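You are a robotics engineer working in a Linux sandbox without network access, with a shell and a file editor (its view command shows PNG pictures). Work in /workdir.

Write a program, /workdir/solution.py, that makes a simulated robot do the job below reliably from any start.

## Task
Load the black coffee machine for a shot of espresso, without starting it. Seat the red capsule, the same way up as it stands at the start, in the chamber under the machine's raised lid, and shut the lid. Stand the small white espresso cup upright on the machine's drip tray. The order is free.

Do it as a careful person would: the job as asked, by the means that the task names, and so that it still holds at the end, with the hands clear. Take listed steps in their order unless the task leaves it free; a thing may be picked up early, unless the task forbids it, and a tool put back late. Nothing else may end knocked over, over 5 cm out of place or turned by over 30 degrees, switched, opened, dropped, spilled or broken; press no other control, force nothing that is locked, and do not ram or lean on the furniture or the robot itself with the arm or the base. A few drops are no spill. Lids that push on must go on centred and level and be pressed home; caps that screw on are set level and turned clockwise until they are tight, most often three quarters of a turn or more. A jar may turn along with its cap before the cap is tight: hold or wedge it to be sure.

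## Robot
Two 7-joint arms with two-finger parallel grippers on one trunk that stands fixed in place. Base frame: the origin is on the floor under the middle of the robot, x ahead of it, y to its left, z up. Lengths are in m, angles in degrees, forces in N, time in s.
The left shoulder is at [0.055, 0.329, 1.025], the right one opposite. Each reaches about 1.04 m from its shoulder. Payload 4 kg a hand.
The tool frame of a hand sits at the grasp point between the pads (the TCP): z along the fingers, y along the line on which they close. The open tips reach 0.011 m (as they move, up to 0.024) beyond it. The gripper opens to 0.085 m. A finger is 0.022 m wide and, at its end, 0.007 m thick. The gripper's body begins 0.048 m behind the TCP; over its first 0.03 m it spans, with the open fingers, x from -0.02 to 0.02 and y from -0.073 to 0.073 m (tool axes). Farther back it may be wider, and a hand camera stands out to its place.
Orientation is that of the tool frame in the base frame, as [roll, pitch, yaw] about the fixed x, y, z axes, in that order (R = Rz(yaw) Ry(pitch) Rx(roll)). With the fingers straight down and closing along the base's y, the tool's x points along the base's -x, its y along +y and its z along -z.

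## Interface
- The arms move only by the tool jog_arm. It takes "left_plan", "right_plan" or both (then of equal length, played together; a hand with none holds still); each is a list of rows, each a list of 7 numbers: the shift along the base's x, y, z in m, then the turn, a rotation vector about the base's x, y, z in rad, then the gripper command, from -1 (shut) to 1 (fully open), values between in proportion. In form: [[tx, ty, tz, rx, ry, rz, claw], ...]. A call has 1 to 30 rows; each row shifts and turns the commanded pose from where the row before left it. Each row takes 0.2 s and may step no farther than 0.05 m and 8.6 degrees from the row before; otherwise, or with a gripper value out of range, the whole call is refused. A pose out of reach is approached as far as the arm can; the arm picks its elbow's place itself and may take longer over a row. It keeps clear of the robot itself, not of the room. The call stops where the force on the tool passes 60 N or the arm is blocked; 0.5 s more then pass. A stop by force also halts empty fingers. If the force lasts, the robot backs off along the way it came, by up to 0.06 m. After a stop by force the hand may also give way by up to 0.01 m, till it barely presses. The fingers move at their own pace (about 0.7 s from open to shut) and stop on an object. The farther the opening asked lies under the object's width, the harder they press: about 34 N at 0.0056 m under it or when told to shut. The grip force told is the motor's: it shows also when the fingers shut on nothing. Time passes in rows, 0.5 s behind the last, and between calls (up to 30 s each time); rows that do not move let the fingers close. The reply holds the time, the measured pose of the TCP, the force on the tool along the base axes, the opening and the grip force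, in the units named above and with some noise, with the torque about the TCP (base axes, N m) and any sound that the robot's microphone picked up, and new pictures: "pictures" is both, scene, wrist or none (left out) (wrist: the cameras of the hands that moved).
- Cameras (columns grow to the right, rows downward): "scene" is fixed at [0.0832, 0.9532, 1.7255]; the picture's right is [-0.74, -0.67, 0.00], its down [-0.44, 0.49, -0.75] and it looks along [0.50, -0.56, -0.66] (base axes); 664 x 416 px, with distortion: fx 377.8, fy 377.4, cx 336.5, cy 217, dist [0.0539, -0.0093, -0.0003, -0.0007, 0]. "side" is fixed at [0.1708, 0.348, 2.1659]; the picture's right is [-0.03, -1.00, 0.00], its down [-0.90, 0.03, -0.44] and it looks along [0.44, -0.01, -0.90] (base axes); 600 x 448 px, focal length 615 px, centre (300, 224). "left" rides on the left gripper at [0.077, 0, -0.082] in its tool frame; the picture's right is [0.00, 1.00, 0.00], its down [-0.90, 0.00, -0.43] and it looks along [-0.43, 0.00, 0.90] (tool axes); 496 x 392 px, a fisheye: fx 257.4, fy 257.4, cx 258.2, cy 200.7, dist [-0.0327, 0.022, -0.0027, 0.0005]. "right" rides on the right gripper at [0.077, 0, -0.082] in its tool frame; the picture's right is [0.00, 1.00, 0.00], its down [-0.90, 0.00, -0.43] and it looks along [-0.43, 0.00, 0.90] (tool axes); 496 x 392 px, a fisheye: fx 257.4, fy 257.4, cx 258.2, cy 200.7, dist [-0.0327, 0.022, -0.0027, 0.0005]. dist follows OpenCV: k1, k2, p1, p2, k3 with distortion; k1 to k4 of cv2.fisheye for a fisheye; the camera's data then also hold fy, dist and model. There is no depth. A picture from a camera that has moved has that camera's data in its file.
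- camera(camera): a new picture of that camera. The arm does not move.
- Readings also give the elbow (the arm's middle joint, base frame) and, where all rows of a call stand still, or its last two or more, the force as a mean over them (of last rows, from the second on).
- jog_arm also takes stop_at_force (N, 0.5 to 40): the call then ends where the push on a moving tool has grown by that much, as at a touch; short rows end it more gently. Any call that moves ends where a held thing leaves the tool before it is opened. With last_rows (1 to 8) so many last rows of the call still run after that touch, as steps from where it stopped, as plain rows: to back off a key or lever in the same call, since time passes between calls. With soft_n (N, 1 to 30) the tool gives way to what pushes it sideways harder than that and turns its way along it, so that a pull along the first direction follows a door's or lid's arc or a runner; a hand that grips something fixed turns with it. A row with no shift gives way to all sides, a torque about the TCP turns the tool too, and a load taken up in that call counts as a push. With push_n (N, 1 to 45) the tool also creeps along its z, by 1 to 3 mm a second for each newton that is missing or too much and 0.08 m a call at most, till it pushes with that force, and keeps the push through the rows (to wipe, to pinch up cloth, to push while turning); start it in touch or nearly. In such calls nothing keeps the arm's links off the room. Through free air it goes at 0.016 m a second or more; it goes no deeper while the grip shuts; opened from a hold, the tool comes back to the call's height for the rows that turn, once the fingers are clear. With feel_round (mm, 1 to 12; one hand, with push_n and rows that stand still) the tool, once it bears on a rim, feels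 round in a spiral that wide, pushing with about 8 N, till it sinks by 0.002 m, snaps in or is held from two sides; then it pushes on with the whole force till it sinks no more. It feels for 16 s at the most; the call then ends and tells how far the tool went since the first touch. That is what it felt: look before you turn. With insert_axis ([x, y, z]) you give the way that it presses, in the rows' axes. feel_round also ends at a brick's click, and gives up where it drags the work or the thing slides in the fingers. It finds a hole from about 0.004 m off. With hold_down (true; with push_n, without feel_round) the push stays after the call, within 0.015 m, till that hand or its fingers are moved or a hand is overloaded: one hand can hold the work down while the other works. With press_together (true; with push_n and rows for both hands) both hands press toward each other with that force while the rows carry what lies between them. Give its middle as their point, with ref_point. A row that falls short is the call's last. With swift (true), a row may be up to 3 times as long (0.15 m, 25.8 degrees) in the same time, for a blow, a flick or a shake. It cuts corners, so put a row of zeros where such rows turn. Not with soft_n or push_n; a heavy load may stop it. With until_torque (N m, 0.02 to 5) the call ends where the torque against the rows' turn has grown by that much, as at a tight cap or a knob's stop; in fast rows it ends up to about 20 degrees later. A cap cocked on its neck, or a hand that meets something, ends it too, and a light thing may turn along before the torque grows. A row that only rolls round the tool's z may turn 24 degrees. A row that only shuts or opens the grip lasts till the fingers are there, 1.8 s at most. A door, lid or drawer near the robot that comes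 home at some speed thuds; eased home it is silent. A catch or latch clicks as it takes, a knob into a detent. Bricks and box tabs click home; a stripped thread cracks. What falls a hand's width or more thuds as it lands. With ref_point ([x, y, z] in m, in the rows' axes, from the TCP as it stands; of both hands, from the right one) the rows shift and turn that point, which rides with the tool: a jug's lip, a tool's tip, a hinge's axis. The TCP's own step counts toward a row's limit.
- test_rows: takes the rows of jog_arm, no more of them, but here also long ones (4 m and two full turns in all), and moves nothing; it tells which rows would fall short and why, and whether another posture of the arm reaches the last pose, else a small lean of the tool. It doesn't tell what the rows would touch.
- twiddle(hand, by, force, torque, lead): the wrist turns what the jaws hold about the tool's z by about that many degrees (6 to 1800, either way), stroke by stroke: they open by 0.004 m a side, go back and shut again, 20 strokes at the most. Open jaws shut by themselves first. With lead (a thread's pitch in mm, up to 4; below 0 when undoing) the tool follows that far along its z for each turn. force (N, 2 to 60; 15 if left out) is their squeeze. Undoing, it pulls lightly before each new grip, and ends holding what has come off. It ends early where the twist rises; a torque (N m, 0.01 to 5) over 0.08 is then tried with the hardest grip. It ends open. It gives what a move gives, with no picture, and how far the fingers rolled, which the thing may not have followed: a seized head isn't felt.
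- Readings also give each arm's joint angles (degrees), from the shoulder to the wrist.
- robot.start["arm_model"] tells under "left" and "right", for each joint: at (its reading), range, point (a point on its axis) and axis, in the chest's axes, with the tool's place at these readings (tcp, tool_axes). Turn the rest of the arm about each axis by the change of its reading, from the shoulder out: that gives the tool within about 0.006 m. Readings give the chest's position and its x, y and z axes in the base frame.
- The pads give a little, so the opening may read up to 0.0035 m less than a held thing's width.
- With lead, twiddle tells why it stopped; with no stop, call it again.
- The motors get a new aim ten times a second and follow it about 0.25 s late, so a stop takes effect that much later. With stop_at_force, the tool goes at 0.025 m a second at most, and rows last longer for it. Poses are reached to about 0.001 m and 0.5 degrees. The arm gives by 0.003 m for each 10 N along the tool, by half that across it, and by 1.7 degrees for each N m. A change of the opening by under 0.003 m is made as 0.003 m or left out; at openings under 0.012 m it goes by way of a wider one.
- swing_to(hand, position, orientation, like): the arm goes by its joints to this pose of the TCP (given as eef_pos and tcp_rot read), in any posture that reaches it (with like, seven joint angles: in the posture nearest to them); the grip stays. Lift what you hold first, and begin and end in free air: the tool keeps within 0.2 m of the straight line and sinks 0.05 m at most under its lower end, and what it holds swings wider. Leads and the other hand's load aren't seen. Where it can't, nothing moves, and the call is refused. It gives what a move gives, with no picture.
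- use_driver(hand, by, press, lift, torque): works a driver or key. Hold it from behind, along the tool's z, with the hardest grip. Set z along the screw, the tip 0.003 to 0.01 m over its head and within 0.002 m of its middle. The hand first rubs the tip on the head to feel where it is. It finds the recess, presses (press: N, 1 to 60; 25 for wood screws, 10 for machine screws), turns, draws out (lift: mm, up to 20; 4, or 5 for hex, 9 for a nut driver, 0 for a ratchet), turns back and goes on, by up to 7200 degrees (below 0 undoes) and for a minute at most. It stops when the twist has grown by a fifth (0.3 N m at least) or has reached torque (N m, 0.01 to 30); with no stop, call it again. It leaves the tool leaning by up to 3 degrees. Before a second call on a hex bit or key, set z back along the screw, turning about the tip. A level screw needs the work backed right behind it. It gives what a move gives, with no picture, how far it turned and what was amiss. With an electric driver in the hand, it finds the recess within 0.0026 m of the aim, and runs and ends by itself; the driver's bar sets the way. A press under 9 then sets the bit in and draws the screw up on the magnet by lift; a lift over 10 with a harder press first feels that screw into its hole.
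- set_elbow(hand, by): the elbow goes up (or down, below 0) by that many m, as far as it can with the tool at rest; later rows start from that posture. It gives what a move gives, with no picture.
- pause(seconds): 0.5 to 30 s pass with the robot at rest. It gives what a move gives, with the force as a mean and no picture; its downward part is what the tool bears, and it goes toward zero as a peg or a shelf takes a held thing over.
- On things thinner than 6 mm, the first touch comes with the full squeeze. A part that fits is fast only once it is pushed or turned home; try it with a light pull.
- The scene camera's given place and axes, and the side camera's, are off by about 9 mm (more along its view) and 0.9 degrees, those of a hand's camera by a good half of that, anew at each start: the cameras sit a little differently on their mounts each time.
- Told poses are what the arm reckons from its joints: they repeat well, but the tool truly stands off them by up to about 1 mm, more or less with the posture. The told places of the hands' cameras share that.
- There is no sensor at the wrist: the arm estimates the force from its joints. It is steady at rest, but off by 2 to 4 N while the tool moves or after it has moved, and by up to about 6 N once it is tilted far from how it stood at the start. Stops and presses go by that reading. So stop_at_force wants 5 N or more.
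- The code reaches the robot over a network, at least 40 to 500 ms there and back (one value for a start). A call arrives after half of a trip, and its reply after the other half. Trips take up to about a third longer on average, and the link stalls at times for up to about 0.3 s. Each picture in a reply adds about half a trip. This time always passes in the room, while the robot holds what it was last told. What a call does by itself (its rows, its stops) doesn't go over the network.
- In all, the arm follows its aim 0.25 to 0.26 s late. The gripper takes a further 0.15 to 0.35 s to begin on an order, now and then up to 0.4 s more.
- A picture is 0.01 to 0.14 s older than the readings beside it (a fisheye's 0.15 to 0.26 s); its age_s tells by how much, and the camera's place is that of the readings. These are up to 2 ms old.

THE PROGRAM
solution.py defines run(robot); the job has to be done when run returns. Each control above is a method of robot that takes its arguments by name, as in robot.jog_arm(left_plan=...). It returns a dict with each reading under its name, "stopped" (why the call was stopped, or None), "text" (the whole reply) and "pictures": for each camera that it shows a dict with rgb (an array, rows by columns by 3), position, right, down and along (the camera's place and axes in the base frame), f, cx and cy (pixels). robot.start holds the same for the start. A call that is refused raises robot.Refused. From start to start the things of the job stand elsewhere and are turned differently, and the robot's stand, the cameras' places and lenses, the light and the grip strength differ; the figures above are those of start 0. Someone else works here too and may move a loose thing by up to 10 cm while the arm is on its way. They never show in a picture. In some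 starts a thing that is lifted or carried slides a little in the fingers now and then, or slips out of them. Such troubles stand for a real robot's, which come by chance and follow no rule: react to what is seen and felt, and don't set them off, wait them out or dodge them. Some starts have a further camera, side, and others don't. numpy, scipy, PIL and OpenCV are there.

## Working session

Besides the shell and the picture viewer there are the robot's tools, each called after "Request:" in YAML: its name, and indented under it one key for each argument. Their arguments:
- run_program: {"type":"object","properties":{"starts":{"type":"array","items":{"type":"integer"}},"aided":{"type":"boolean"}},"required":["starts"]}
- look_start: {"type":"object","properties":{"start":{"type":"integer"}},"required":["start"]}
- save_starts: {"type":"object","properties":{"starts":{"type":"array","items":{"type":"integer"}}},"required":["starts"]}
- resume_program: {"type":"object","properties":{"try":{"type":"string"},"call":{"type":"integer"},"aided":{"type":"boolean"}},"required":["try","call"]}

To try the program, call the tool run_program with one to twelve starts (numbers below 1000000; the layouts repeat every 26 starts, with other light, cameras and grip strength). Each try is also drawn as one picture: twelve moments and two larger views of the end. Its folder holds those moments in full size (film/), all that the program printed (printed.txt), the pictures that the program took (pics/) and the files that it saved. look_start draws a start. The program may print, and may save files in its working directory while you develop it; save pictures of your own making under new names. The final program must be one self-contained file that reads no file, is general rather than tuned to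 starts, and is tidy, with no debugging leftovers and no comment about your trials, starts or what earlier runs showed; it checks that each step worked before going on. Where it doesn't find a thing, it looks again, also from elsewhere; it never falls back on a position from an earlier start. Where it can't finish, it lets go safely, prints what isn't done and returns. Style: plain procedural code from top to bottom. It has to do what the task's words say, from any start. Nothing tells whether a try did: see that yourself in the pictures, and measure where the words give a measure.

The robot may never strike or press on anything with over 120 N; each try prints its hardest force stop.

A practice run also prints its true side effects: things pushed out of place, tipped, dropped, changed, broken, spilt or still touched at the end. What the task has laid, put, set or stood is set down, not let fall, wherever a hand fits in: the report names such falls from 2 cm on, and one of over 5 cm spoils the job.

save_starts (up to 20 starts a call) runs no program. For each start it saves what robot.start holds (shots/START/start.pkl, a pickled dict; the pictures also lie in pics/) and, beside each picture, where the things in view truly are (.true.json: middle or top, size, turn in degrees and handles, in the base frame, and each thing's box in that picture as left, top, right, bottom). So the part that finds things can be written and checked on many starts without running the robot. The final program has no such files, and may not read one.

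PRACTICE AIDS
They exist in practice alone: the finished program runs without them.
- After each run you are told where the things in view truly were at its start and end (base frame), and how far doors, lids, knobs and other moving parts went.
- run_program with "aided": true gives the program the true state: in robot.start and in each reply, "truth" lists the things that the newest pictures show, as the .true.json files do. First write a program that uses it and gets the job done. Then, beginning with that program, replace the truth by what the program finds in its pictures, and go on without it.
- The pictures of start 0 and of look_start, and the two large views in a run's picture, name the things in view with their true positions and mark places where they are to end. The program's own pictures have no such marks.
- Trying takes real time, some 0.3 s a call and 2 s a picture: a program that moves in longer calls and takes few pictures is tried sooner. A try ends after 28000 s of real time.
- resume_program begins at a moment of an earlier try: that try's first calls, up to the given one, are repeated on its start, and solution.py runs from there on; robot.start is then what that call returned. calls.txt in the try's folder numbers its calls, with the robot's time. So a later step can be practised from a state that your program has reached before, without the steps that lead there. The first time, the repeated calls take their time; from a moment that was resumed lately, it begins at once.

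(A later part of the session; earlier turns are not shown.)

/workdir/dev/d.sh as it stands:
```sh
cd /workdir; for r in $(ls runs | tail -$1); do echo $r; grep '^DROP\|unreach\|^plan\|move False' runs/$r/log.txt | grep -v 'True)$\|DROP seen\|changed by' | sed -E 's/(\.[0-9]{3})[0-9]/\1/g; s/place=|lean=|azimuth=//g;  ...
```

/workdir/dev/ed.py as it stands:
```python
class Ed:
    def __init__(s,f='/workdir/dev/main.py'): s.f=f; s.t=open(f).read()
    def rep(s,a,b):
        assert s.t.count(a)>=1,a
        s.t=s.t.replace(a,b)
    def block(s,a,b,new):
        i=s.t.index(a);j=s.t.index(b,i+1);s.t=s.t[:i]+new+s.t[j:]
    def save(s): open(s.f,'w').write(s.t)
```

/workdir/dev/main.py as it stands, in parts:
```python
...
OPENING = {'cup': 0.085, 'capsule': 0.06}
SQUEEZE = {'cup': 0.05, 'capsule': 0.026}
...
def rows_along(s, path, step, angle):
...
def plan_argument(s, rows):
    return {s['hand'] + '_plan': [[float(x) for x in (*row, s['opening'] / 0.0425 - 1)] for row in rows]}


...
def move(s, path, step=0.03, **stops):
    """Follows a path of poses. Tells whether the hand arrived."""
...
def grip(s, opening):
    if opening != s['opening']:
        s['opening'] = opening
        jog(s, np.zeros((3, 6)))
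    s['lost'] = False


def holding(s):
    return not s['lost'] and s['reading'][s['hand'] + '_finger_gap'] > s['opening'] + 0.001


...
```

```bash
cd /workdir; bash dev/d.sh 4
```

```text
027_start1
  2   unreachable [-0.122,-0.013,0.965,-93.888,-15.0]
  1 DROP -> ([-0.167,-0.214,0.936] 100) -111
  1 plan capsule {[-0.167,-0.215,0.92] 100 -120} ([-0.171,-0.211,0.949,-30.0,25.0] [-0.216,-0.181,0.949,16.161,25.0] False)
  1 DROP pick failed
  1 plan capsule {[-0.169,-0.213,0.92] 100 -120} ([-0.173,-0.208,0.949,-30.0,25.0] [-0.216,-0.181,0.949,16.161,25.0] False)
  1 DROP pick failed
  1 plan capsule {[-0.168,-0.212,0.92] 100 -130} ([-0.171,-0.206,0.949,-45.0,25.0] [-0.216,-0.181,0.949,16.161,25.0] False)
  1 DROP pick failed
  1 plan capsule {[-0.167,-0.214,0.92] 100 -140} ([-0.170,-0.208,0.949,-45.0,25.0] [-0.216,-0.181,0.949,16.161,25.0] False)
  1 DROP pick failed
027_start14
  1 plan capsule {[-0.249,0.037,0.92] 100 140} ([-0.253,0.040,0.950,140.0,5.0] [-0.166,0.057,0.953,20.817,66.0] False)
  1 DROP -> ([-0.106,-0.249,0.936] 100) 188
  1 plan capsule {[-0.104,-0.251,0.92] 100 -180} ([-0.112,-0.251,0.947,180.0,-10.0] [-0.166,0.057,0.953,20.817,63.0] False)
  1 DROP stood True ([-0.165,0.06,0.933] 0)
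  1 DROP -> ([-0.154,-0.239,0.936] 100) -24
  1 DROP no plan {[-0.152,-0.240,0.92] 100 80} False
  1 DROP cup True
  1 plan capsule {[-0.153,-0.238,0.92] 100 -20} ([-0.146,-0.241,0.947,-20.0,-10.0] [-0.166,0.057,0.953,20.817,63.0] False)
  1 DROP stood True ([-0.169,0.057,0.933] 0)
  1 DROP -> ([-0.194,-0.209,0.936] 100) 86
  1 plan capsule {[-0.191,-0.211,0.92] 100 80} ([-0.189,-0.203,0.947,80.0,-10.0] [-0.166,0.057,0.953,20.817,63.0] False)
  1 DROP stood True ([-0.164,0.054,0.933] 0)
  1 DROP -> ([-0.151,-0.167,0.936] 100) 68
  1 plan capsule {[-0.15,-0.167,0.92] 100 70} ([-0.147,-0.159,0.947,70.0,-10.0] [-0.166,0.057,0.953,20.817,63.0] False)
  1 DROP stood True ([-0.158,0.06,0.933] 0)
  2   unreachable [-0.156,-0.011,0.965,-78.098,-8.0]
  1 DROP -> ([-0.141,-0.209,0.936] 100) 74
  1 plan capsule {[-0.140,-0.211,0.92] 100 70} ([-0.139,-0.207,0.950,70.0,5.0] [-0.166,0.057,0.953,20.817,66.0] False)
  1 DROP stood True ([-0.167,0.048,0.933] 0)
  1 DROP -> ([-0.157,-0.243,0.936] 100) -33
  1 plan capsule {[-0.155,-0.243,0.92] 100 -30} ([-0.148,-0.247,0.947,-30.0,-10.0] [-0.166,0.057,0.953,20.817,63.0] False)
  1 DROP stood True ([-0.161,0.06,0.933] 0)
  1 DROP -> ([-0.193,-0.218,0.936] 100) -145
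  1 plan capsule {[-0.191,-0.219,0.92] 100 -150} ([-0.205,-0.227,0.947,30.0,60.0] [-0.156,-0.248,0.960,20.817,-10.0] False)
  1 DROP stood True ([-0.155,-0.249,0.933] 0)
  1 DROP -> ([-0.172,-0.233,0.936] 100) 160
  1 plan capsule {[-0.169,-0.234,0.92] 100 -180} ([-0.185,-0.234,0.947,0.0,60.0] [-0.156,-0.248,0.960,20.817,-10.0] False)
  1 DROP stood True ([-0.16,-0.249,0.933] 0)
  1 DROP -> ([-0.17,-0.155,0.936] 100) -121
027_start23
  4   unreachable [-0.183,-0.019,0.965,-127.988,-15.0]
  1 DROP -> ([-0.09,-0.223,0.936] 100) 185
  1 plan capsule {[-0.089,-0.224,0.92] 100 -180} ([-0.097,-0.224,0.947,180.0,-10.0] [-0.166,0.057,0.953,20.876,63.0] False)
  1 DROP stood True ([-0.169,0.06,0.933] 0)
  1 DROP -> ([-0.192,-0.01,0.936] 100) 171
  1 plan capsule {[-0.190,-0.011,0.92] 100 160} ([-0.205,-0.005,0.947,-20.0,60.0] [-0.206,-0.248,0.960,20.876,-10.0] False)
  1 DROP stood True ([-0.211,-0.252,0.933] 0)
  1 plan capsule {[-0.215,-0.248,0.92] 100 -180} ([-0.231,-0.248,0.947,0.0,60.0] [-0.206,-0.248,0.960,20.876,-10.0] False)
  1 DROP -> ([-0.187,0.005,0.936] 100) 165
  1 plan capsule {[-0.185,0.004,0.92] 100 170} ([-0.200,0.007,0.947,-10.0,60.0] [-0.206,-0.248,0.960,20.876,-10.0] False)
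  1 DROP stood True ([-0.213,-0.25,0.933] 0)
  1 plan capsule {[-0.216,-0.245,0.92] 100 -180} ([-0.232,-0.245,0.947,0.0,60.0] [-0.206,-0.248,0.960,20.876,-10.0] False)
  1 DROP -> ([-0.196,-0.216,0.936] 100) -14
  1 plan capsule {[-0.194,-0.216,0.92] 100 -20} None
  1 DROP pick failed
  1 plan capsule {[-0.194,-0.215,0.92] 100 -20} None
  1 DROP pick failed
  1 plan capsule {[-0.194,-0.216,0.92] 100 -20} None
  1 DROP pick failed
  1 plan capsule {[-0.194,-0.216,0.92] 100 -20} None
  1 DROP pick failed
027_start4
  1 DROP -> ([-0.156,0.019,0.936] 100) 143
  1 plan capsule {[-0.154,0.018,0.92] 100 150} ([-0.168,0.026,0.947,-30.0,60.0] [-0.206,0.06,0.960,0.052,-10.0] False)
  1 DROP stood True ([-0.211,0.059,0.933] 0)
  1 DROP -> ([-0.175,0.042,0.936] 100) -145
  1 plan capsule {[-0.173,0.041,0.92] 100 -150} ([-0.187,0.033,0.947,30.0,60.0] [-0.206,0.06,0.960,0.052,-10.0] False)
  1 DROP stood True ([-0.211,0.059,0.933] 0)
  1 DROP -> ([-0.116,0.013,0.935] 100) -117
  1 plan capsule {[-0.114,0.012,0.92] 100 -130} ([-0.119,0.005,0.947,-130.0,-10.0] [-0.166,0.06,0.953,0.052,63.0] False)
  1 DROP stood True ([-0.165,0.06,0.933] 0)
  2   unreachable [-0.195,0.092,0.965,-70.807,-15.0]
  1 DROP -> ([-0.193,0.075,0.936] 100) 57
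  1 plan capsule {[-0.191,0.074,0.92] 100 50} ([-0.186,0.080,0.947,50.0,-10.0] [-0.166,0.06,0.953,0.052,63.0] False)
  1 DROP stood True ([-0.163,0.063,0.933] 0)
  1 DROP -> ([-0.142,-0.001,0.936] 100) 104
  1 plan capsule {[-0.142,-0.000,0.92] 100 100} ([-0.143,0.007,0.947,100.0,-10.0] [-0.166,0.06,0.953,0.052,63.0] False)
  1 DROP stood True ([-0.164,0.062,0.933] 0)
  9   unreachable [-0.103,0.108,0.965,-147.688,-15.0]
  1 DROP -> ([-0.207,-0.008,0.936] 100) 50
  1 plan capsule {[-0.205,-0.007,0.92] 100 50} ([-0.200,-0.001,0.947,50.0,-10.0] [-0.166,0.06,0.953,0.052,63.0] False)
  1 DROP stood True ([-0.158,0.06,0.933] 0)
  1 DROP -> ([-0.19,0.005,0.936] 100) -131
  1 plan capsule {[-0.189,0.004,0.92] 100 -130} ([-0.194,-0.001,0.947,-130.0,-10.0] [-0.166,0.06,0.953,0.052,63.0] False)
  1 DROP stood True ([-0.159,0.059,0.933] 0)
  1 DROP -> ([-0.1,0.066,0.936] 100) -145
  1 plan capsule {[-0.098,0.065,0.92] 100 -150} ([-0.112,0.057,0.947,30.0,60.0] [-0.206,0.06,0.960,0.052,-10.0] False)
  1 DROP stood True ([-0.213,0.061,0.933] 0)
  8   unreachable [-0.113,0.092,0.965,-113.199,-15.0]
  1 DROP -> ([-0.19,0.064,0.936] 100) 62
  1 plan capsule {[-0.189,0.064,0.92] 100 60} ([-0.185,0.071,0.947,60.0,-10.0] [-0.166,0.06,0.953,0.052,63.0] False)
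  1 DROP stood True ([-0.16,0.059,0.933] 0)
```

```bash
cd /workdir; cat dev/l.sh; cat dev/tail.py; wc -l runs/027_start1/log.txt; grep -v '^ *$' runs/027_start1/log.txt | cut -c1-200 | tail -90
```

```text
#!/bin/bash
# l.sh run from to
sed -E 's/ \(chamber[^)]*\)//; s/ \(cup[^)]*\)//; s/err (\[[^]]*\])/e\1/; s/\(left hand\): |\(right hand\): //' /workdir/runs/$1/log.txt | grep -v '^white\|^teal\|^machine\|^confirm\|^guess' | sed -n "${2:-1},${3:-999}p" | cut -c1-${W:-190}


# ---- development logging
import pickle
np.set_printoptions(suppress=True, linewidth=250)
_F = []
def _fmt(x):
    if isinstance(x, np.ndarray): return str(np.round(x, 4).tolist()).replace(' ', '')
    if isinstance(x, (float, np.floating)): return str(round(float(x), 4))
    if isinstance(x, dict): return '{' + ' '.join(f'{k}={_fmt(v)}' for k, v in x.items()) + '}'
    if isinstance(x, (list, tuple)): return '(' + ' '.join(map(_fmt, x)) + ')'
    return str(x)
def LOG(*a):
    if not _F: _F.append(open('log.txt', 'w'))
    print(*map(_fmt, a), file=_F[0], flush=True)
_move, _grip, _look, _reach = move, grip, look, reachable
_pics = []
def move(s, path, *a, **k):
    ok = _move(s, path, *a, **k); r = s['reading']; h = s['hand']
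    LOG('  move', ok, np.round(path[-1], 3), 'err', np.round((here(s) - path[-1]) * [1e3, 1e3, 1e3, 1, 1], 1), str(r['stopped'] or '')[15:70], np.array(r[h + '_joint angles']).astype(int), r[h + '_ft_force'], r[h + '_finger_gap'], r['time_s'], r.get('heard') or '')
    return ok
def grip(s, o):
    _grip(s, o); r = s['reading']; LOG('  grip', o, r[s['hand'] + '_finger_gap'], r[s['hand'] + '_finger_force'], r.get('heard') or '')
def reachable(s, path):
    ok = _reach(s, path)
    if not ok: LOG('  unreachable', path[-1])
    return ok
def look(s):
    import sys
    r = s['robot'].camera(camera=s['hand']); pic = r['pictures'][s['hand']]
    o, M = frame(s['machine']); out = []
    for t in r.get('truth', []):
        if t['name'] in ('coffee capsule', 'espresso cup', 'capsule chamber'):
            p = M.T @ (np.array(t.get('centre', t.get('top'))) - o)
            if t['name'] == 'espresso cup': p = p - .0195 * heading(t['yaw'] - s['machine'][2]) - [0, 0, .029]
            if t['name'] == 'coffee capsule':
                p = p - [0, 0, .013]
                if np.linalg.norm(p[:2] - [-.176, -.06]) < .01: continue
            out.append((t['name'].split()[1], p, round(wrap(t['yaw'] - s['machine'][2])), t.get('tilt')))
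    tag = sys._getframe(1).f_code.co_name
    LOG('  look', len(_pics), tag, *out)
    _pics.append(dict(tag=tag, pic=pic, machine=s['machine'], mount=s['mount'], truth=out, here=here(s), hand=s['hand'], reading={k: v for k, v in s['reading'].items() if k not in ('pictures', 'truth')}))
    return placed(prepare(pic), s['machine'], s['mount'])
_run = run
def run(robot):
    try: _run(robot)
    finally: pickle.dump(_pics, open('pics.pkl', 'wb'))
109 runs/027_start1/log.txt
DROP seen {place=[-0.1594,0.0901,0.92] lean=0 azimuth=0} ([-0.16,0.091,0.933] 0)
  grip 0.06 0.0604 0.1 
plan capsule {place=[-0.1594,0.0901,0.92] lean=0 azimuth=0} ([-0.1692,0.0844,0.951,30.0,57.0] [-0.0109,-0.0031,1.1605,16.1611,57.0] True)
  move True [-0.184,0.076,1.001,30.0,57.0] err [-0.0,0.4,-0.3,0.2,-0.1]  [43,40,45,96,28,1,-62] (-0.9 -0.9 -0.4) 0.0604 28.7 
  look 4 look_for (capsule [-0.1603,0.0905,0.92] -64 0) (chamber [-0.0005,0.0001,1.11] 0 None) (cup [-0.1435,-0.267,0.92] -7 0)
capsule (1.0156 [-0.1591,0.0917,0.92] 0 0) (1.02 0.82) 0.8673
  move True [-0.169,0.086,0.951,30.0,57.0] err [-0.7,-0.3,0.7,0.2,-0.1]  [42,47,46,95,25,-4,-63] (-1.4 -1.2 -0.4) 0.0604 32.0 
  look 5 look_for (capsule [-0.1603,0.0905,0.92] -64 0) (chamber [-0.0005,0.0001,1.11] 0 None) (cup [-0.1435,-0.267,0.92] -7 0)
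capsule (1.019 [-0.1591,0.0914,0.92] 0 0) (1.02 0.76) 0.8599
  grip 0.026 0.0296 20.8 
  move True [-0.169,0.084,0.991,30.0,57.0] err [-0.8,-0.7,0.3,-0.0,0.2]  [41,42,44,94,26,0,-61] (-1.7 -2.0 -0.2) 0.0296 35.9 
  unreachable [-0.1224,-0.0137,0.965,-93.8881,-15.0]
  unreachable [-0.1604,0.02,0.965,162.3054,-15.0]
  move True [-0.18,-0.216,0.965,-110.668,-8.0] err [0.7,-0.4,0.8,-0.1,0.1]  [5,33,42,83,-30,68,-113] (-0.3 -2.1 -0.3) 0.0296 44.5 
  move False [-0.18,-0.216,0.952,-110.668,-8.0] err [1.0,1.3,7.2,-0.0,0.1] 6 (right hand): the force on the tool changed by as muc [5,34,42,83,-31,67,-113] (-0.7 -0.5 1.9) 0.0296 46.5 
  grip 0.06 0.0604 0.0 
  move True [-0.179,-0.215,1.008,-110.646,-7.9] err [-0.1,-0.4,0.5,0.0,0.1]  [6,31,43,78,-28,74,-116] (-0.2 -0.6 -1.7) 0.0604 50.4 
DROP from [-0.1792,-0.2155,1.009,-110.6146,-7.8001] -> ([-0.167,-0.214,0.936] 100) -111
  grip 0.085 0.0851 0.0 
  move True [-0.36,-0.06,1.21,16.161,45.0] err [0.3,-0.5,-1.4,-0.2,0.0]  [53,5,24,87,38,66,-68] (-1.2 -1.1 -0.8) 0.0851 58.1 
  look 6 survey (capsule [-0.1673,-0.2135,0.923] 161 100) (chamber [-0.0005,0.0001,1.11] 0 None) (cup [-0.1384,-0.272,0.92] -11 0)
white [-0.02,-0.135,0.92] 0.5333
teal [-0.179,-0.061,0.92] 0.984
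cup [-0.1356,-0.2745,0.92] 0.9792
capsule (0.9054 [-0.1671,-0.2159,0.92] 100 -120) (0.83 0.77) 0.9054
DROP seen {place=[-0.1671,-0.2159,0.92] lean=100 azimuth=-120} ([-0.167,-0.214,0.936] 100)
  grip 0.06 0.0604 0.1 
plan capsule {place=[-0.1671,-0.2159,0.92] lean=100 azimuth=-120} ([-0.1716,-0.211,0.9494,-30.0,25.0] [-0.2161,-0.1818,0.9494,16.1611,25.0] False)
  move True [-0.179,-0.207,0.999,-30.0,25.0] err [0.0,-1.1,0.2,0.4,-0.2]  [19,29,34,86,7,58,-68] (-0.3 -0.2 0.2) 0.0604 64.6 
  look 7 look_for (capsule [-0.1673,-0.2135,0.923] 161 100) (chamber [-0.0005,0.0001,1.11] 0 None) (cup [-0.1384,-0.272,0.92] -11 0)
capsule (1.0583 [-0.1669,-0.2148,0.92] 100 -120) (0.86 0.72) 1.0583
  move True [-0.171,-0.21,0.949,-30.0,25.0] err [-1.0,0.6,-0.5,-0.0,-0.1]  [18,33,33,90,6,50,-69] (0.5 -1.1 0.6) 0.0604 67.9 
  look 8 look_for (capsule [-0.1673,-0.2135,0.923] 161 100) (chamber [-0.0005,0.0001,1.11] 0 None) (cup [-0.1384,-0.272,0.92] -11 0)
capsule (1.0503 [-0.166,-0.2146,0.92] 100 -120) (0.85 0.69) 1.0503
  grip 0.026 0.0264 0.0 
DROP pick failed
  grip 0.085 0.0851 0.1 
  move True [-0.36,-0.06,1.21,16.161,45.0] err [0.0,0.6,-0.3,-0.0,0.1]  [56,5,26,87,38,66,-68] (-1.0 -1.2 -0.5) 0.0851 75.5 
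  look 9 survey (capsule [-0.1694,-0.2128,0.923] 157 100) (chamber [-0.0005,0.0001,1.11] 0 None) (cup [-0.1384,-0.272,0.92] -11 0)
white [-0.02,-0.135,0.92] 0.5333
teal [-0.179,-0.061,0.92] 0.9833
cup [-0.1352,-0.2746,0.92] 0.9792
capsule (0.8912 [-0.169,-0.2138,0.92] 100 -120) (0.82 0.76) 0.8912
DROP seen {place=[-0.169,-0.2138,0.92] lean=100 azimuth=-120} ([-0.169,-0.213,0.936] 100)
  grip 0.06 0.0604 0.0 
plan capsule {place=[-0.169,-0.2138,0.92] lean=100 azimuth=-120} ([-0.1735,-0.2089,0.9494,-30.0,25.0] [-0.2161,-0.1818,0.9494,16.1611,25.0] False)
  move True [-0.181,-0.205,0.999,-30.0,25.0] err [0.3,-0.2,-0.1,-0.0,-0.1]  [21,29,36,85,6,58,-68] (0.3 -0.5 0.8) 0.0604 82.0 
  look 10 look_for (capsule [-0.1694,-0.2128,0.923] 157 100) (chamber [-0.0005,0.0001,1.11] 0 None) (cup [-0.1384,-0.272,0.92] -11 0)
capsule (1.0535 [-0.169,-0.2133,0.92] 100 -120) (0.86 0.72) 1.0535
  move True [-0.174,-0.208,0.949,-30.0,25.0] err [-0.1,0.4,0.8,0.1,0.0]  [19,33,35,90,5,51,-68] (-0.4 -0.6 -0.6) 0.0604 85.3 
  look 11 look_for (capsule [-0.1694,-0.2128,0.923] 157 100) (chamber [-0.0005,0.0001,1.11] 0 None) (cup [-0.1384,-0.272,0.92] -11 0)
capsule (1.0519 [-0.169,-0.2134,0.92] 100 -120) (0.85 0.69) 1.0519
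  grip 0.026 0.0264 0.2 
DROP pick failed
  grip 0.085 0.0847 0.1 
  move True [-0.36,-0.06,1.21,16.161,45.0] err [-0.0,-0.5,0.6,0.1,0.2]  [58,5,28,87,38,66,-68] (-2.6 -0.1 -0.9) 0.0847 93.1 
  look 12 survey (capsule [-0.1687,-0.2121,0.922] 155 100) (chamber [-0.0005,0.0001,1.11] 0 None) (cup [-0.1384,-0.272,0.92] -11 0)
white [-0.02,-0.135,0.92] 0.5333
teal [-0.179,-0.061,0.92] 0.9799
cup [-0.1357,-0.2741,0.92] 0.9792
capsule (0.8929 [-0.1685,-0.2127,0.92] 100 -130) (0.82 0.75) 0.8929
DROP seen {place=[-0.1685,-0.2127,0.92] lean=100 azimuth=-130} ([-0.169,-0.212,0.935] 100)
  grip 0.06 0.0597 0.0 
plan capsule {place=[-0.1685,-0.2127,0.92] lean=100 azimuth=-130} ([-0.1718,-0.2067,0.9494,-45.0,25.0] [-0.2161,-0.1818,0.9494,16.1611,25.0] False)
  move True [-0.178,-0.201,0.999,-45.0,25.0] err [0.8,-0.2,-0.3,0.1,0.0]  [21,35,39,77,2,68,-79] (0.3 -0.2 -1.9) 0.0597 99.7 
  look 13 look_for (capsule [-0.1687,-0.2121,0.922] 155 100) (chamber [-0.0005,0.0001,1.11] 0 None) (cup [-0.1384,-0.272,0.92] -11 0)
capsule (1.0557 [-0.1686,-0.2131,0.92] 100 -120) (0.85 0.7) 1.0557
  move True [-0.172,-0.207,0.949,-45.0,25.0] err [-1.3,-0.3,0.7,0.1,0.0]  [20,38,38,83,2,60,-80] (-0.2 -0.3 -1.2) 0.0597 103.0 
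  look 14 look_for (capsule [-0.1687,-0.2121,0.922] 155 100) (chamber [-0.0005,0.0001,1.11] 0 None) (cup [-0.1384,-0.272,0.92] -11 0)
capsule (1.0682 [-0.168,-0.2128,0.92] 100 -120) (0.86 0.71) 1.0682
  grip 0.026 0.026 0.5 
DROP pick failed
  grip 0.085 0.0847 0.1 
  move True [-0.36,-0.06,1.21,16.161,45.0] err [0.3,0.3,0.3,-0.4,0.1]  [59,6,31,87,38,66,-68] (-0.7 -1.8 -1.3) 0.0847 111.0 
  look 15 survey (capsule [-0.1687,-0.2135,0.922] 140 100) (chamber [-0.0005,0.0001,1.11] 0 None) (cup [-0.1384,-0.272,0.92] -11 0)
white [-0.02,-0.135,0.92] 0.5333
teal [-0.179,-0.061,0.92] 0.9792
cup [-0.1353,-0.2745,0.92] 0.9792
capsule (0.9133 [-0.1679,-0.2146,0.92] 100 -140) (0.8 0.72) 0.9133
DROP seen {place=[-0.1679,-0.2146,0.92] lean=100 azimuth=-140} ([-0.169,-0.214,0.935] 100)
  grip 0.06 0.06 0.1 
plan capsule {place=[-0.1679,-0.2146,0.92] lean=100 azimuth=-140} ([-0.1708,-0.2089,0.9494,-45.0,25.0] [-0.2161,-0.1818,0.9494,16.1611,25.0] False)
  move True [-0.177,-0.203,0.999,-45.0,25.0] err [-0.1,-0.7,0.3,-0.1,-0.2]  [21,35,41,77,1,68,-78] (0.2 0.6 0.0) 0.06 117.6 
  look 16 look_for (capsule [-0.1687,-0.2135,0.922] 140 100) (chamber [-0.0005,0.0001,1.11] 0 None) (cup [-0.1384,-0.272,0.92] -11 0)
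capsule (1.0362 [-0.1686,-0.215,0.92] 100 -130) (0.86 0.71) 1.0362
  move True [-0.172,-0.209,0.949,-45.0,25.0] err [0.2,0.5,0.1,0.0,-0.1]  [20,38,40,82,0,60,-78] (-0.7 0.0 -0.5) 0.06 120.9 
  look 17 look_for (capsule [-0.1687,-0.2135,0.922] 140 100) (chamber [-0.0005,0.0001,1.11] 0 None) (cup [-0.1384,-0.272,0.92] -11 0)
capsule (1.0378 [-0.1679,-0.2148,0.92] 100 -130) (0.85 0.68) 1.0378
  grip 0.026 0.026 0.6 
DROP pick failed
```

```bash
cd /workdir; grep -v '^ *$' runs/027_start23/log.txt | cut -c1-220 | tail -62 | head -40
```

```text
  move True [-0.192,-0.224,1.01,-13.817,-7.9] err [-0.1,0.2,0.3,0.0,0.0]  [-18,32,-24,72,6,81,-63] (-1.7 -0.5 -0.9) 0.0608 258.6 
DROP from [-0.1917,-0.224,1.0098,-13.8165,-7.9] -> ([-0.196,-0.216,0.936] 100) -14
  grip 0.085 0.0851 0.1 
  move True [-0.36,-0.06,1.21,20.877,45.0] err [-1.0,0.0,-0.2,-0.2,-0.2]  [28,18,-28,72,52,83,-82] (-0.9 -0.2 -2.3) 0.0851 263.8 
  look 26 survey (capsule [-0.1962,-0.2163,0.923] 2 100) (chamber [0.0004,0.0,1.11] 0 None) (cup [-0.1518,-0.1609,0.92] 125 0)
white [-0.02,-0.135,0.92] 0.5333
teal [-0.179,-0.061,0.92] 0.9733
cup [-0.1499,-0.1609,0.92] 0.9167
capsule (0.8795 [-0.194,-0.2196,0.92] 0 0) (0.88 0.85) 0.8779
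DROP seen {place=[-0.194,-0.2196,0.92] lean=0 azimuth=0} ([-0.196,-0.216,0.936] 100)
  grip 0.06 0.0604 0.1 
plan capsule {place=[-0.194,-0.2196,0.92] lean=0 azimuth=0} ([-0.2046,-0.2235,0.951,20.0,57.0] [-0.0106,-0.004,1.1605,20.8769,57.0] True)
  move True [-0.22,-0.229,1.001,20.0,57.0] err [-0.1,1.3,-0.6,-0.0,0.1]  [14,14,-15,133,101,46,-140] (0.2 0.1 0.6) 0.0604 270.0 
  look 27 look_for (capsule [-0.1962,-0.2163,0.923] 2 100) (chamber [0.0004,0.0,1.11] 0 None) (cup [-0.1518,-0.1609,0.92] 125 0)
capsule (0.9727 [-0.1943,-0.2163,0.92] 100 -20) (0.88 0.83) 0.9727
plan capsule {place=[-0.1943,-0.2163,0.92] lean=100 azimuth=-20} None
DROP pick failed
  grip 0.085 0.0851 0.2 
  move True [-0.36,-0.06,1.21,20.877,45.0] err [-0.2,-0.4,0.3,-0.1,-0.1]  [28,18,-27,72,53,83,-81] (-1.6 -0.2 -0.8) 0.0851 275.4 
  look 28 survey (capsule [-0.1962,-0.2163,0.923] 2 100) (chamber [0.0004,0.0,1.11] 0 None) (cup [-0.1518,-0.1609,0.92] 125 0)
white [-0.02,-0.135,0.92] 0.5333
teal [-0.176,-0.061,0.92] 0.9769
cup [-0.149,-0.1611,0.92] 0.9167
capsule (0.8923 [-0.1931,-0.2196,0.92] 0 0) (0.89 0.84) 0.8746
DROP seen {place=[-0.1931,-0.2196,0.92] lean=0 azimuth=0} ([-0.196,-0.216,0.936] 100)
  grip 0.06 0.0604 0.1 
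plan capsule {place=[-0.1931,-0.2196,0.92] lean=0 azimuth=0} ([-0.2037,-0.2235,0.951,20.0,57.0] [-0.0106,-0.004,1.1605,20.8769,57.0] True)
  move True [-0.219,-0.229,1.001,20.0,57.0] err [0.1,-0.3,-1.2,0.0,-0.2]  [14,14,-14,133,101,46,-139] (-1.1 2.5 0.4) 0.0604 281.6 
  look 29 look_for (capsule [-0.1962,-0.2163,0.923] 2 100) (chamber [0.0004,0.0,1.11] 0 None) (cup [-0.1518,-0.1609,0.92] 125 0)
capsule (0.975 [-0.1945,-0.2159,0.92] 100 -20) (0.88 0.84) 0.975
plan capsule {place=[-0.1945,-0.2159,0.92] lean=100 azimuth=-20} None
DROP pick failed
  grip 0.085 0.0851 0.0 
  move True [-0.36,-0.06,1.21,20.877,45.0] err [0.2,-0.7,0.3,-0.2,0.0]  [30,18,-25,72,52,82,-81] (-1.5 -0.4 -1.4) 0.0851 286.6 
  look 30 survey (capsule [-0.1962,-0.2163,0.923] 2 100) (chamber [0.0004,0.0,1.11] 0 None) (cup [-0.1518,-0.1609,0.92] 125 0)
white [-0.02,-0.135,0.92] 0.5333
teal [-0.176,-0.061,0.92] 0.9874
cup [-0.1493,-0.161,0.92] 0.8958
capsule (0.8972 [-0.1933,-0.2195,0.92] 0 0) (0.9 0.84) 0.8865
DROP seen {place=[-0.1933,-0.2195,0.92] lean=0 azimuth=0} ([-0.196,-0.216,0.936] 100)
```

```bash
cd /workdir; tail -30 runs/027_start23/calls.txt | cut -c1-260; ls dev
```

```text
163 266.9 s test_rows
164 270.0 s jog_arm
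165 270.2 s camera
166 272.3 s jog_arm
167 275.4 s jog_arm
168 275.5 s camera
169 276.2 s camera
170 276.6 s test_rows
171 278.3 s jog_arm
172 278.5 s test_rows
173 281.6 s jog_arm
174 281.8 s camera
175 283.6 s jog_arm
176 286.6 s jog_arm
177 286.8 s camera
178 287.5 s camera
179 287.8 s test_rows
180 289.8 s jog_arm
181 290.0 s test_rows
182 293.1 s jog_arm
183 293.2 s camera
184 295.1 s jog_arm
185 298.2 s jog_arm
186 298.3 s camera
187 298.9 s camera
188 299.2 s test_rows
189 301.1 s jog_arm
190 301.4 s test_rows
191 304.4 s jog_arm
192 304.6 s camera
aided.py
ba.py
build.sh
c4.pkl
d.sh
data.py
ed.py
fits.pkl
hand.py
hand2.py
l.sh
lg.sh
lib.py
m0.png
m1.png
m2.png
main.py
main_v022.py
mk.py
mont.py
s0.png
s1.png
s2.png
summ.py
summ2.py
t1.py
t10.py
t11.py
t12.py
t13.py
t14.py
t2.py
t3.py
t4.py
t5.py
t6.py
t7.py
t8.py
t9.py
tail.py
v.py
wire.py
x1.py
x2.py
x3.py
x4.py
x5.py
z.png
z2.py
zoom.py
```

```bash
cd /workdir/dev; cp main.py main_v027.py; PYTHONPATH=. python3 - <<'EOF'
from ed import Ed
e=Ed()
e.rep('''def pick_up(s, name, plan):''','''def take_hold(s, name):
    """Shuts on a thing, a little farther if it isn't felt. Opens again if nothing is there."""
    for opening in (SQUEEZE[name], SQUEEZE[name] - 0.004):
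        grip(s, opening)
        if holding(s):
            return True
    grip(s, OPENING[name])
    return False


def pick_up(s, name, plan):''')
e.rep('''        if arrived and seen and np.linalg.norm(seen['place'] - s[name]['place']) < 0.004:
            grip(s, SQUEEZE[name])
            if holding(s) and move(s, [job['lifted']], 0.01) and holding(s):
''','''        if arrived and seen and np.linalg.norm(seen['place'] - s[name]['place']) < 0.004 and take_hold(s, name):
            if move(s, [job['lifted']], 0.01) and holding(s):
''')
e.rep('''    rows = rows_along(s, path, 0.4, 60)
    return len(rows) <= 30 and 'fall short' not in s['robot'].test_rows(**plan_argument(s, rows))['text']
''','''    try:
        return 'fall short' not in s['robot'].test_rows(**plan_argument(s, rows_along(s, path, 0.4, 60)))['text']
    except s['robot'].Refused:
        return False
''')
e.save()
EOF
awk 'length > 125 && !/LOG\(/ {print FNR": "length}' main.py | tr '\n' ' '; echo; awk 'length > 125 && !/LOG\(/' main.py | wc -l; which black ruff pyflakes flake8 pycodestyle 2>/dev/null
```

```text
180: 128 205: 126 221: 138 224: 130 267: 128 271: 130 306: 130 329: 138 393: 133 416: 129 501: 131 512: 132 514: 133 531: 135 555: 144 612: 135 636: 126 652: 151 668: 133 680: 142 776: 139 783: 131 787: 130 791: 128 807: 149 825: 126 886: 128 890: 129 898: 136 901: 130 912: 168 935: 132 
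32
```

```bash
cd /workdir/dev; awk 'length > 120 && !/LOG\(/ {print FNR":"$0}' main.py
```

```text
180:    panel = lattice([.08, .16], [0], [.98, 1.04, 1.1]) @ turn.T + (spots + 0.061 * np.sign(side)[:, None] * turn[:, 1])[:, None]
188:        xs, ys, yaws = [middle + np.arange(-span, span + step / 2, step) for middle, span, step in zip(guess, spans, steps)]
191:        weight = score * (score > 0.8 * score.max()) * (np.linalg.norm(spots - spots[score.max(0).argmax()], axis=1) < 0.05)
192:        guess, spans = np.array([*(weight.sum(0) @ spots[:, :2]), weight.sum(1) @ yaws]) / weight.sum(), [0.024, 0.024, 12]
205:                         + [stroke([-.014, k * MOUTH, HEAD_TOP], [.014, k * MOUTH, HEAD_TOP], 8, [0, k, 0]) for k in (-1, 1)])
221:    normals *= (np.sign(((project(view, points + 0.001 * outward) - pixels) * normals).sum(1)) / np.linalg.norm(normals, axis=1))[:, None]
224:    good = (rise > 0) & (sample(view['shade'], outer) - sample(view['shade'], inner) > 0.25) & (sample(view['dark'], inner) > 0.5)
241:        seen = [measure(camera(view, part, x), part, (28 if 'pad' in part else reach) if wide else 3) for view, part in jobs]
267:        return share(view, kind, (spots + z * UP)[:, None] + radius * (np.cos(a) * ahead[:, None] + np.sin(a) * aside[:, None]))
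271:    for inside in (ring(foot - 0.004, 0.002, around, 'wood'), *[ring(foot / 3, height / 2, around, k) for k in ('wood', 'dark')]):
306:        white = [sample(view['white'], project(view, points + d * heading(angle + 90))).sum() for d in (-.002, .002, -.014, .014)]
329:    foot, agree = max((fit_round(view, view['blue'], solid(CUP), guess, [0.01, 0.01, 1e-5]) for guess in guesses), key=lambda fit: fit[1])
338:    """Points of a capsule that rests on a level surface, its top leaning toward an azimuth, its middle over the origin."""
365:    """The red capsule with how far and which way it leans, or None. In doubt it stands, unless just seen fallen over."""
393:    shown = [cv2.intersectConvexConvex(mouth, hull(view, solid(CAPSULE) + foot))[1] for foot in lattice(play, play, [CHAMBER_FLOOR])]
416:    return np.array(reading[hand + '_eef_pos']), Rotation.from_euler('xyz', reading[hand + '_tcp_rot'], degrees=True).as_matrix()
501:    side = np.array([[0, y + .003, .008, .009], [0, y + .003, -.008, .009], [0, y + .012, -.026, .015], [0, y + .012, -.045, .018],
512:        known += [(*foot[:2], CUP[1], foot[2] + CUP[2]), (*(foot + 0.05 * heading(s['cup']['azimuth']))[:2], 0.017, foot[2] + 0.05)]
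514:        known.append((*s['capsule']['place'][:2], 0.021, s['capsule']['place'][2] + (0.036 if s['capsule']['lean'] else CAPSULE[2])))
531:    for back, rise in ((0, 0), (0, .02), (-.17, 0), (-.17, .02), (-.22, 0), (-.22, .02), (0, .06), (-.22, .06), (-.28, 0), (-.3, .15)):
555:                                           orientation=Rotation.from_matrix(turn @ hand_axes(*goal[3:])).as_euler('xyz', degrees=True).tolist())
602:    if not (raise_hand(s, 'left' if guess[1] > 0 else 'right', guess) and travel(s, pose([-0.3, 0, 1.22], s['front'], 55))):
612:        in_tool = dict(view, position=axes.T @ (view['position'] - point), **{k: axes.T @ view[k] for k in ('right', 'down', 'along')})
636:        guess, score = search_machine(prepare(robot.camera(camera=camera)['pictures'][camera]), [0.72, 0, 0], [0.42, 0.9, 80])
652:    for i, (x, y, turn, tilt) in enumerate(((-.36, -.06, 0, 45), (-.33, .14, 0, 35), (-.33, -.24, 0, 35), (-.22, .14, -20, 45), (-.22, -.26, 10, 45))):
668:    parts = [(0.03 * UP, 0.031), (0.028 * UP + 0.045 * heading(thing['azimuth']), 0.023)] if name == 'cup' else [(0.014 * UP, 0.018)]
674:        if min(room, clearance(ending[:1], balls, others)) > 0.003 and max(stretch(s, hover), stretch(s, ending[0])) < 0.725:
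680:            return dict(way=way, hover=hover, grasp=grasp, lifted=lifted, carry=carry + ending[1:-1], goal=ending[-1], last=last, balls=balls)
776:    """A standing capsule goes to the chamber. One that has fallen over is first righted, and one that is hemmed in moved into the open."""
783:        for cost, x, y in ((0, -0.13, 0.04), (100, min(place[0], -0.13), place[1])):  # Where it is raised to the chamber's height.
787:    # A hold: its cost, a point on the capsule's axis, where that lies on the pads, the hand's azimuth, its tilt before and after.
791:            holds += [(0, 0.008, edge, azimuth, -10, 63), (15, 0.008, edge, azimuth, 5, 66), (30, 0.008, edge, azimuth, 15, 70),
807:            goal = pose(spot + (0.018 if turned else point[2] - place[2]) * UP - hand_axes(s['front'], final_tilt) @ on_pads, s['front'], final_tilt)
819:    return foot - q[:3] if holding(s) and agree > 0.3 and (np.abs(foot - expected) < [0.007, 0.007, 0.016]).all() else None
825:    fit, agree = fit_edges([(view, 'mouth')], np.r_[s['machine'], s['mount']], np.r_[0.005, 0.005, 1e-3, np.full(6, 1e-6)], 8)
858:        if travel(s, pose(1.19 * UP - 0.1 * heading(s['front'] + turn), s['front'] + turn, 57)) and capsule_seated(look(s)):
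886:    return bool(cup) and cup['place'][2] > TRAY_TOP - 0.003 and -0.032 < cup['place'][0] < 0.01 and abs(cup['place'][1]) < 0.015
890:    """The fingers go round the body with the handle before or behind them. A steep grip serves to move the cup into the open."""
898:            options.append((60 * (abs(twist) < 30), cup_grasp(foot, azimuth, CUP_TILT), [shifted(goal, [-0.11, 0, 0.015]), goal], True))
901:            options.append((130, cup_grasp(foot, azimuth, 25), [shifted(goal, 0.04 * UP), shifted(goal, 0.01 * UP), goal], False))
912:    if not (agree > 0.35 and np.linalg.norm(foot - expected) < 0.015 and move(s, [shifted(goal, [-0.09, 0, 0.014]), shifted(goal, 0.012 * UP)], 0.005, stop_at_force=10)
935:    """The shut fingertips on the lid's tab, with the lid at an angle. High up, the hand lies flatter to stay under the cupboard."""
995:    left = [text for done, text in ((stood, 'the cup does not stand on the tray'), (seated, 'the capsule is not seated'),
```

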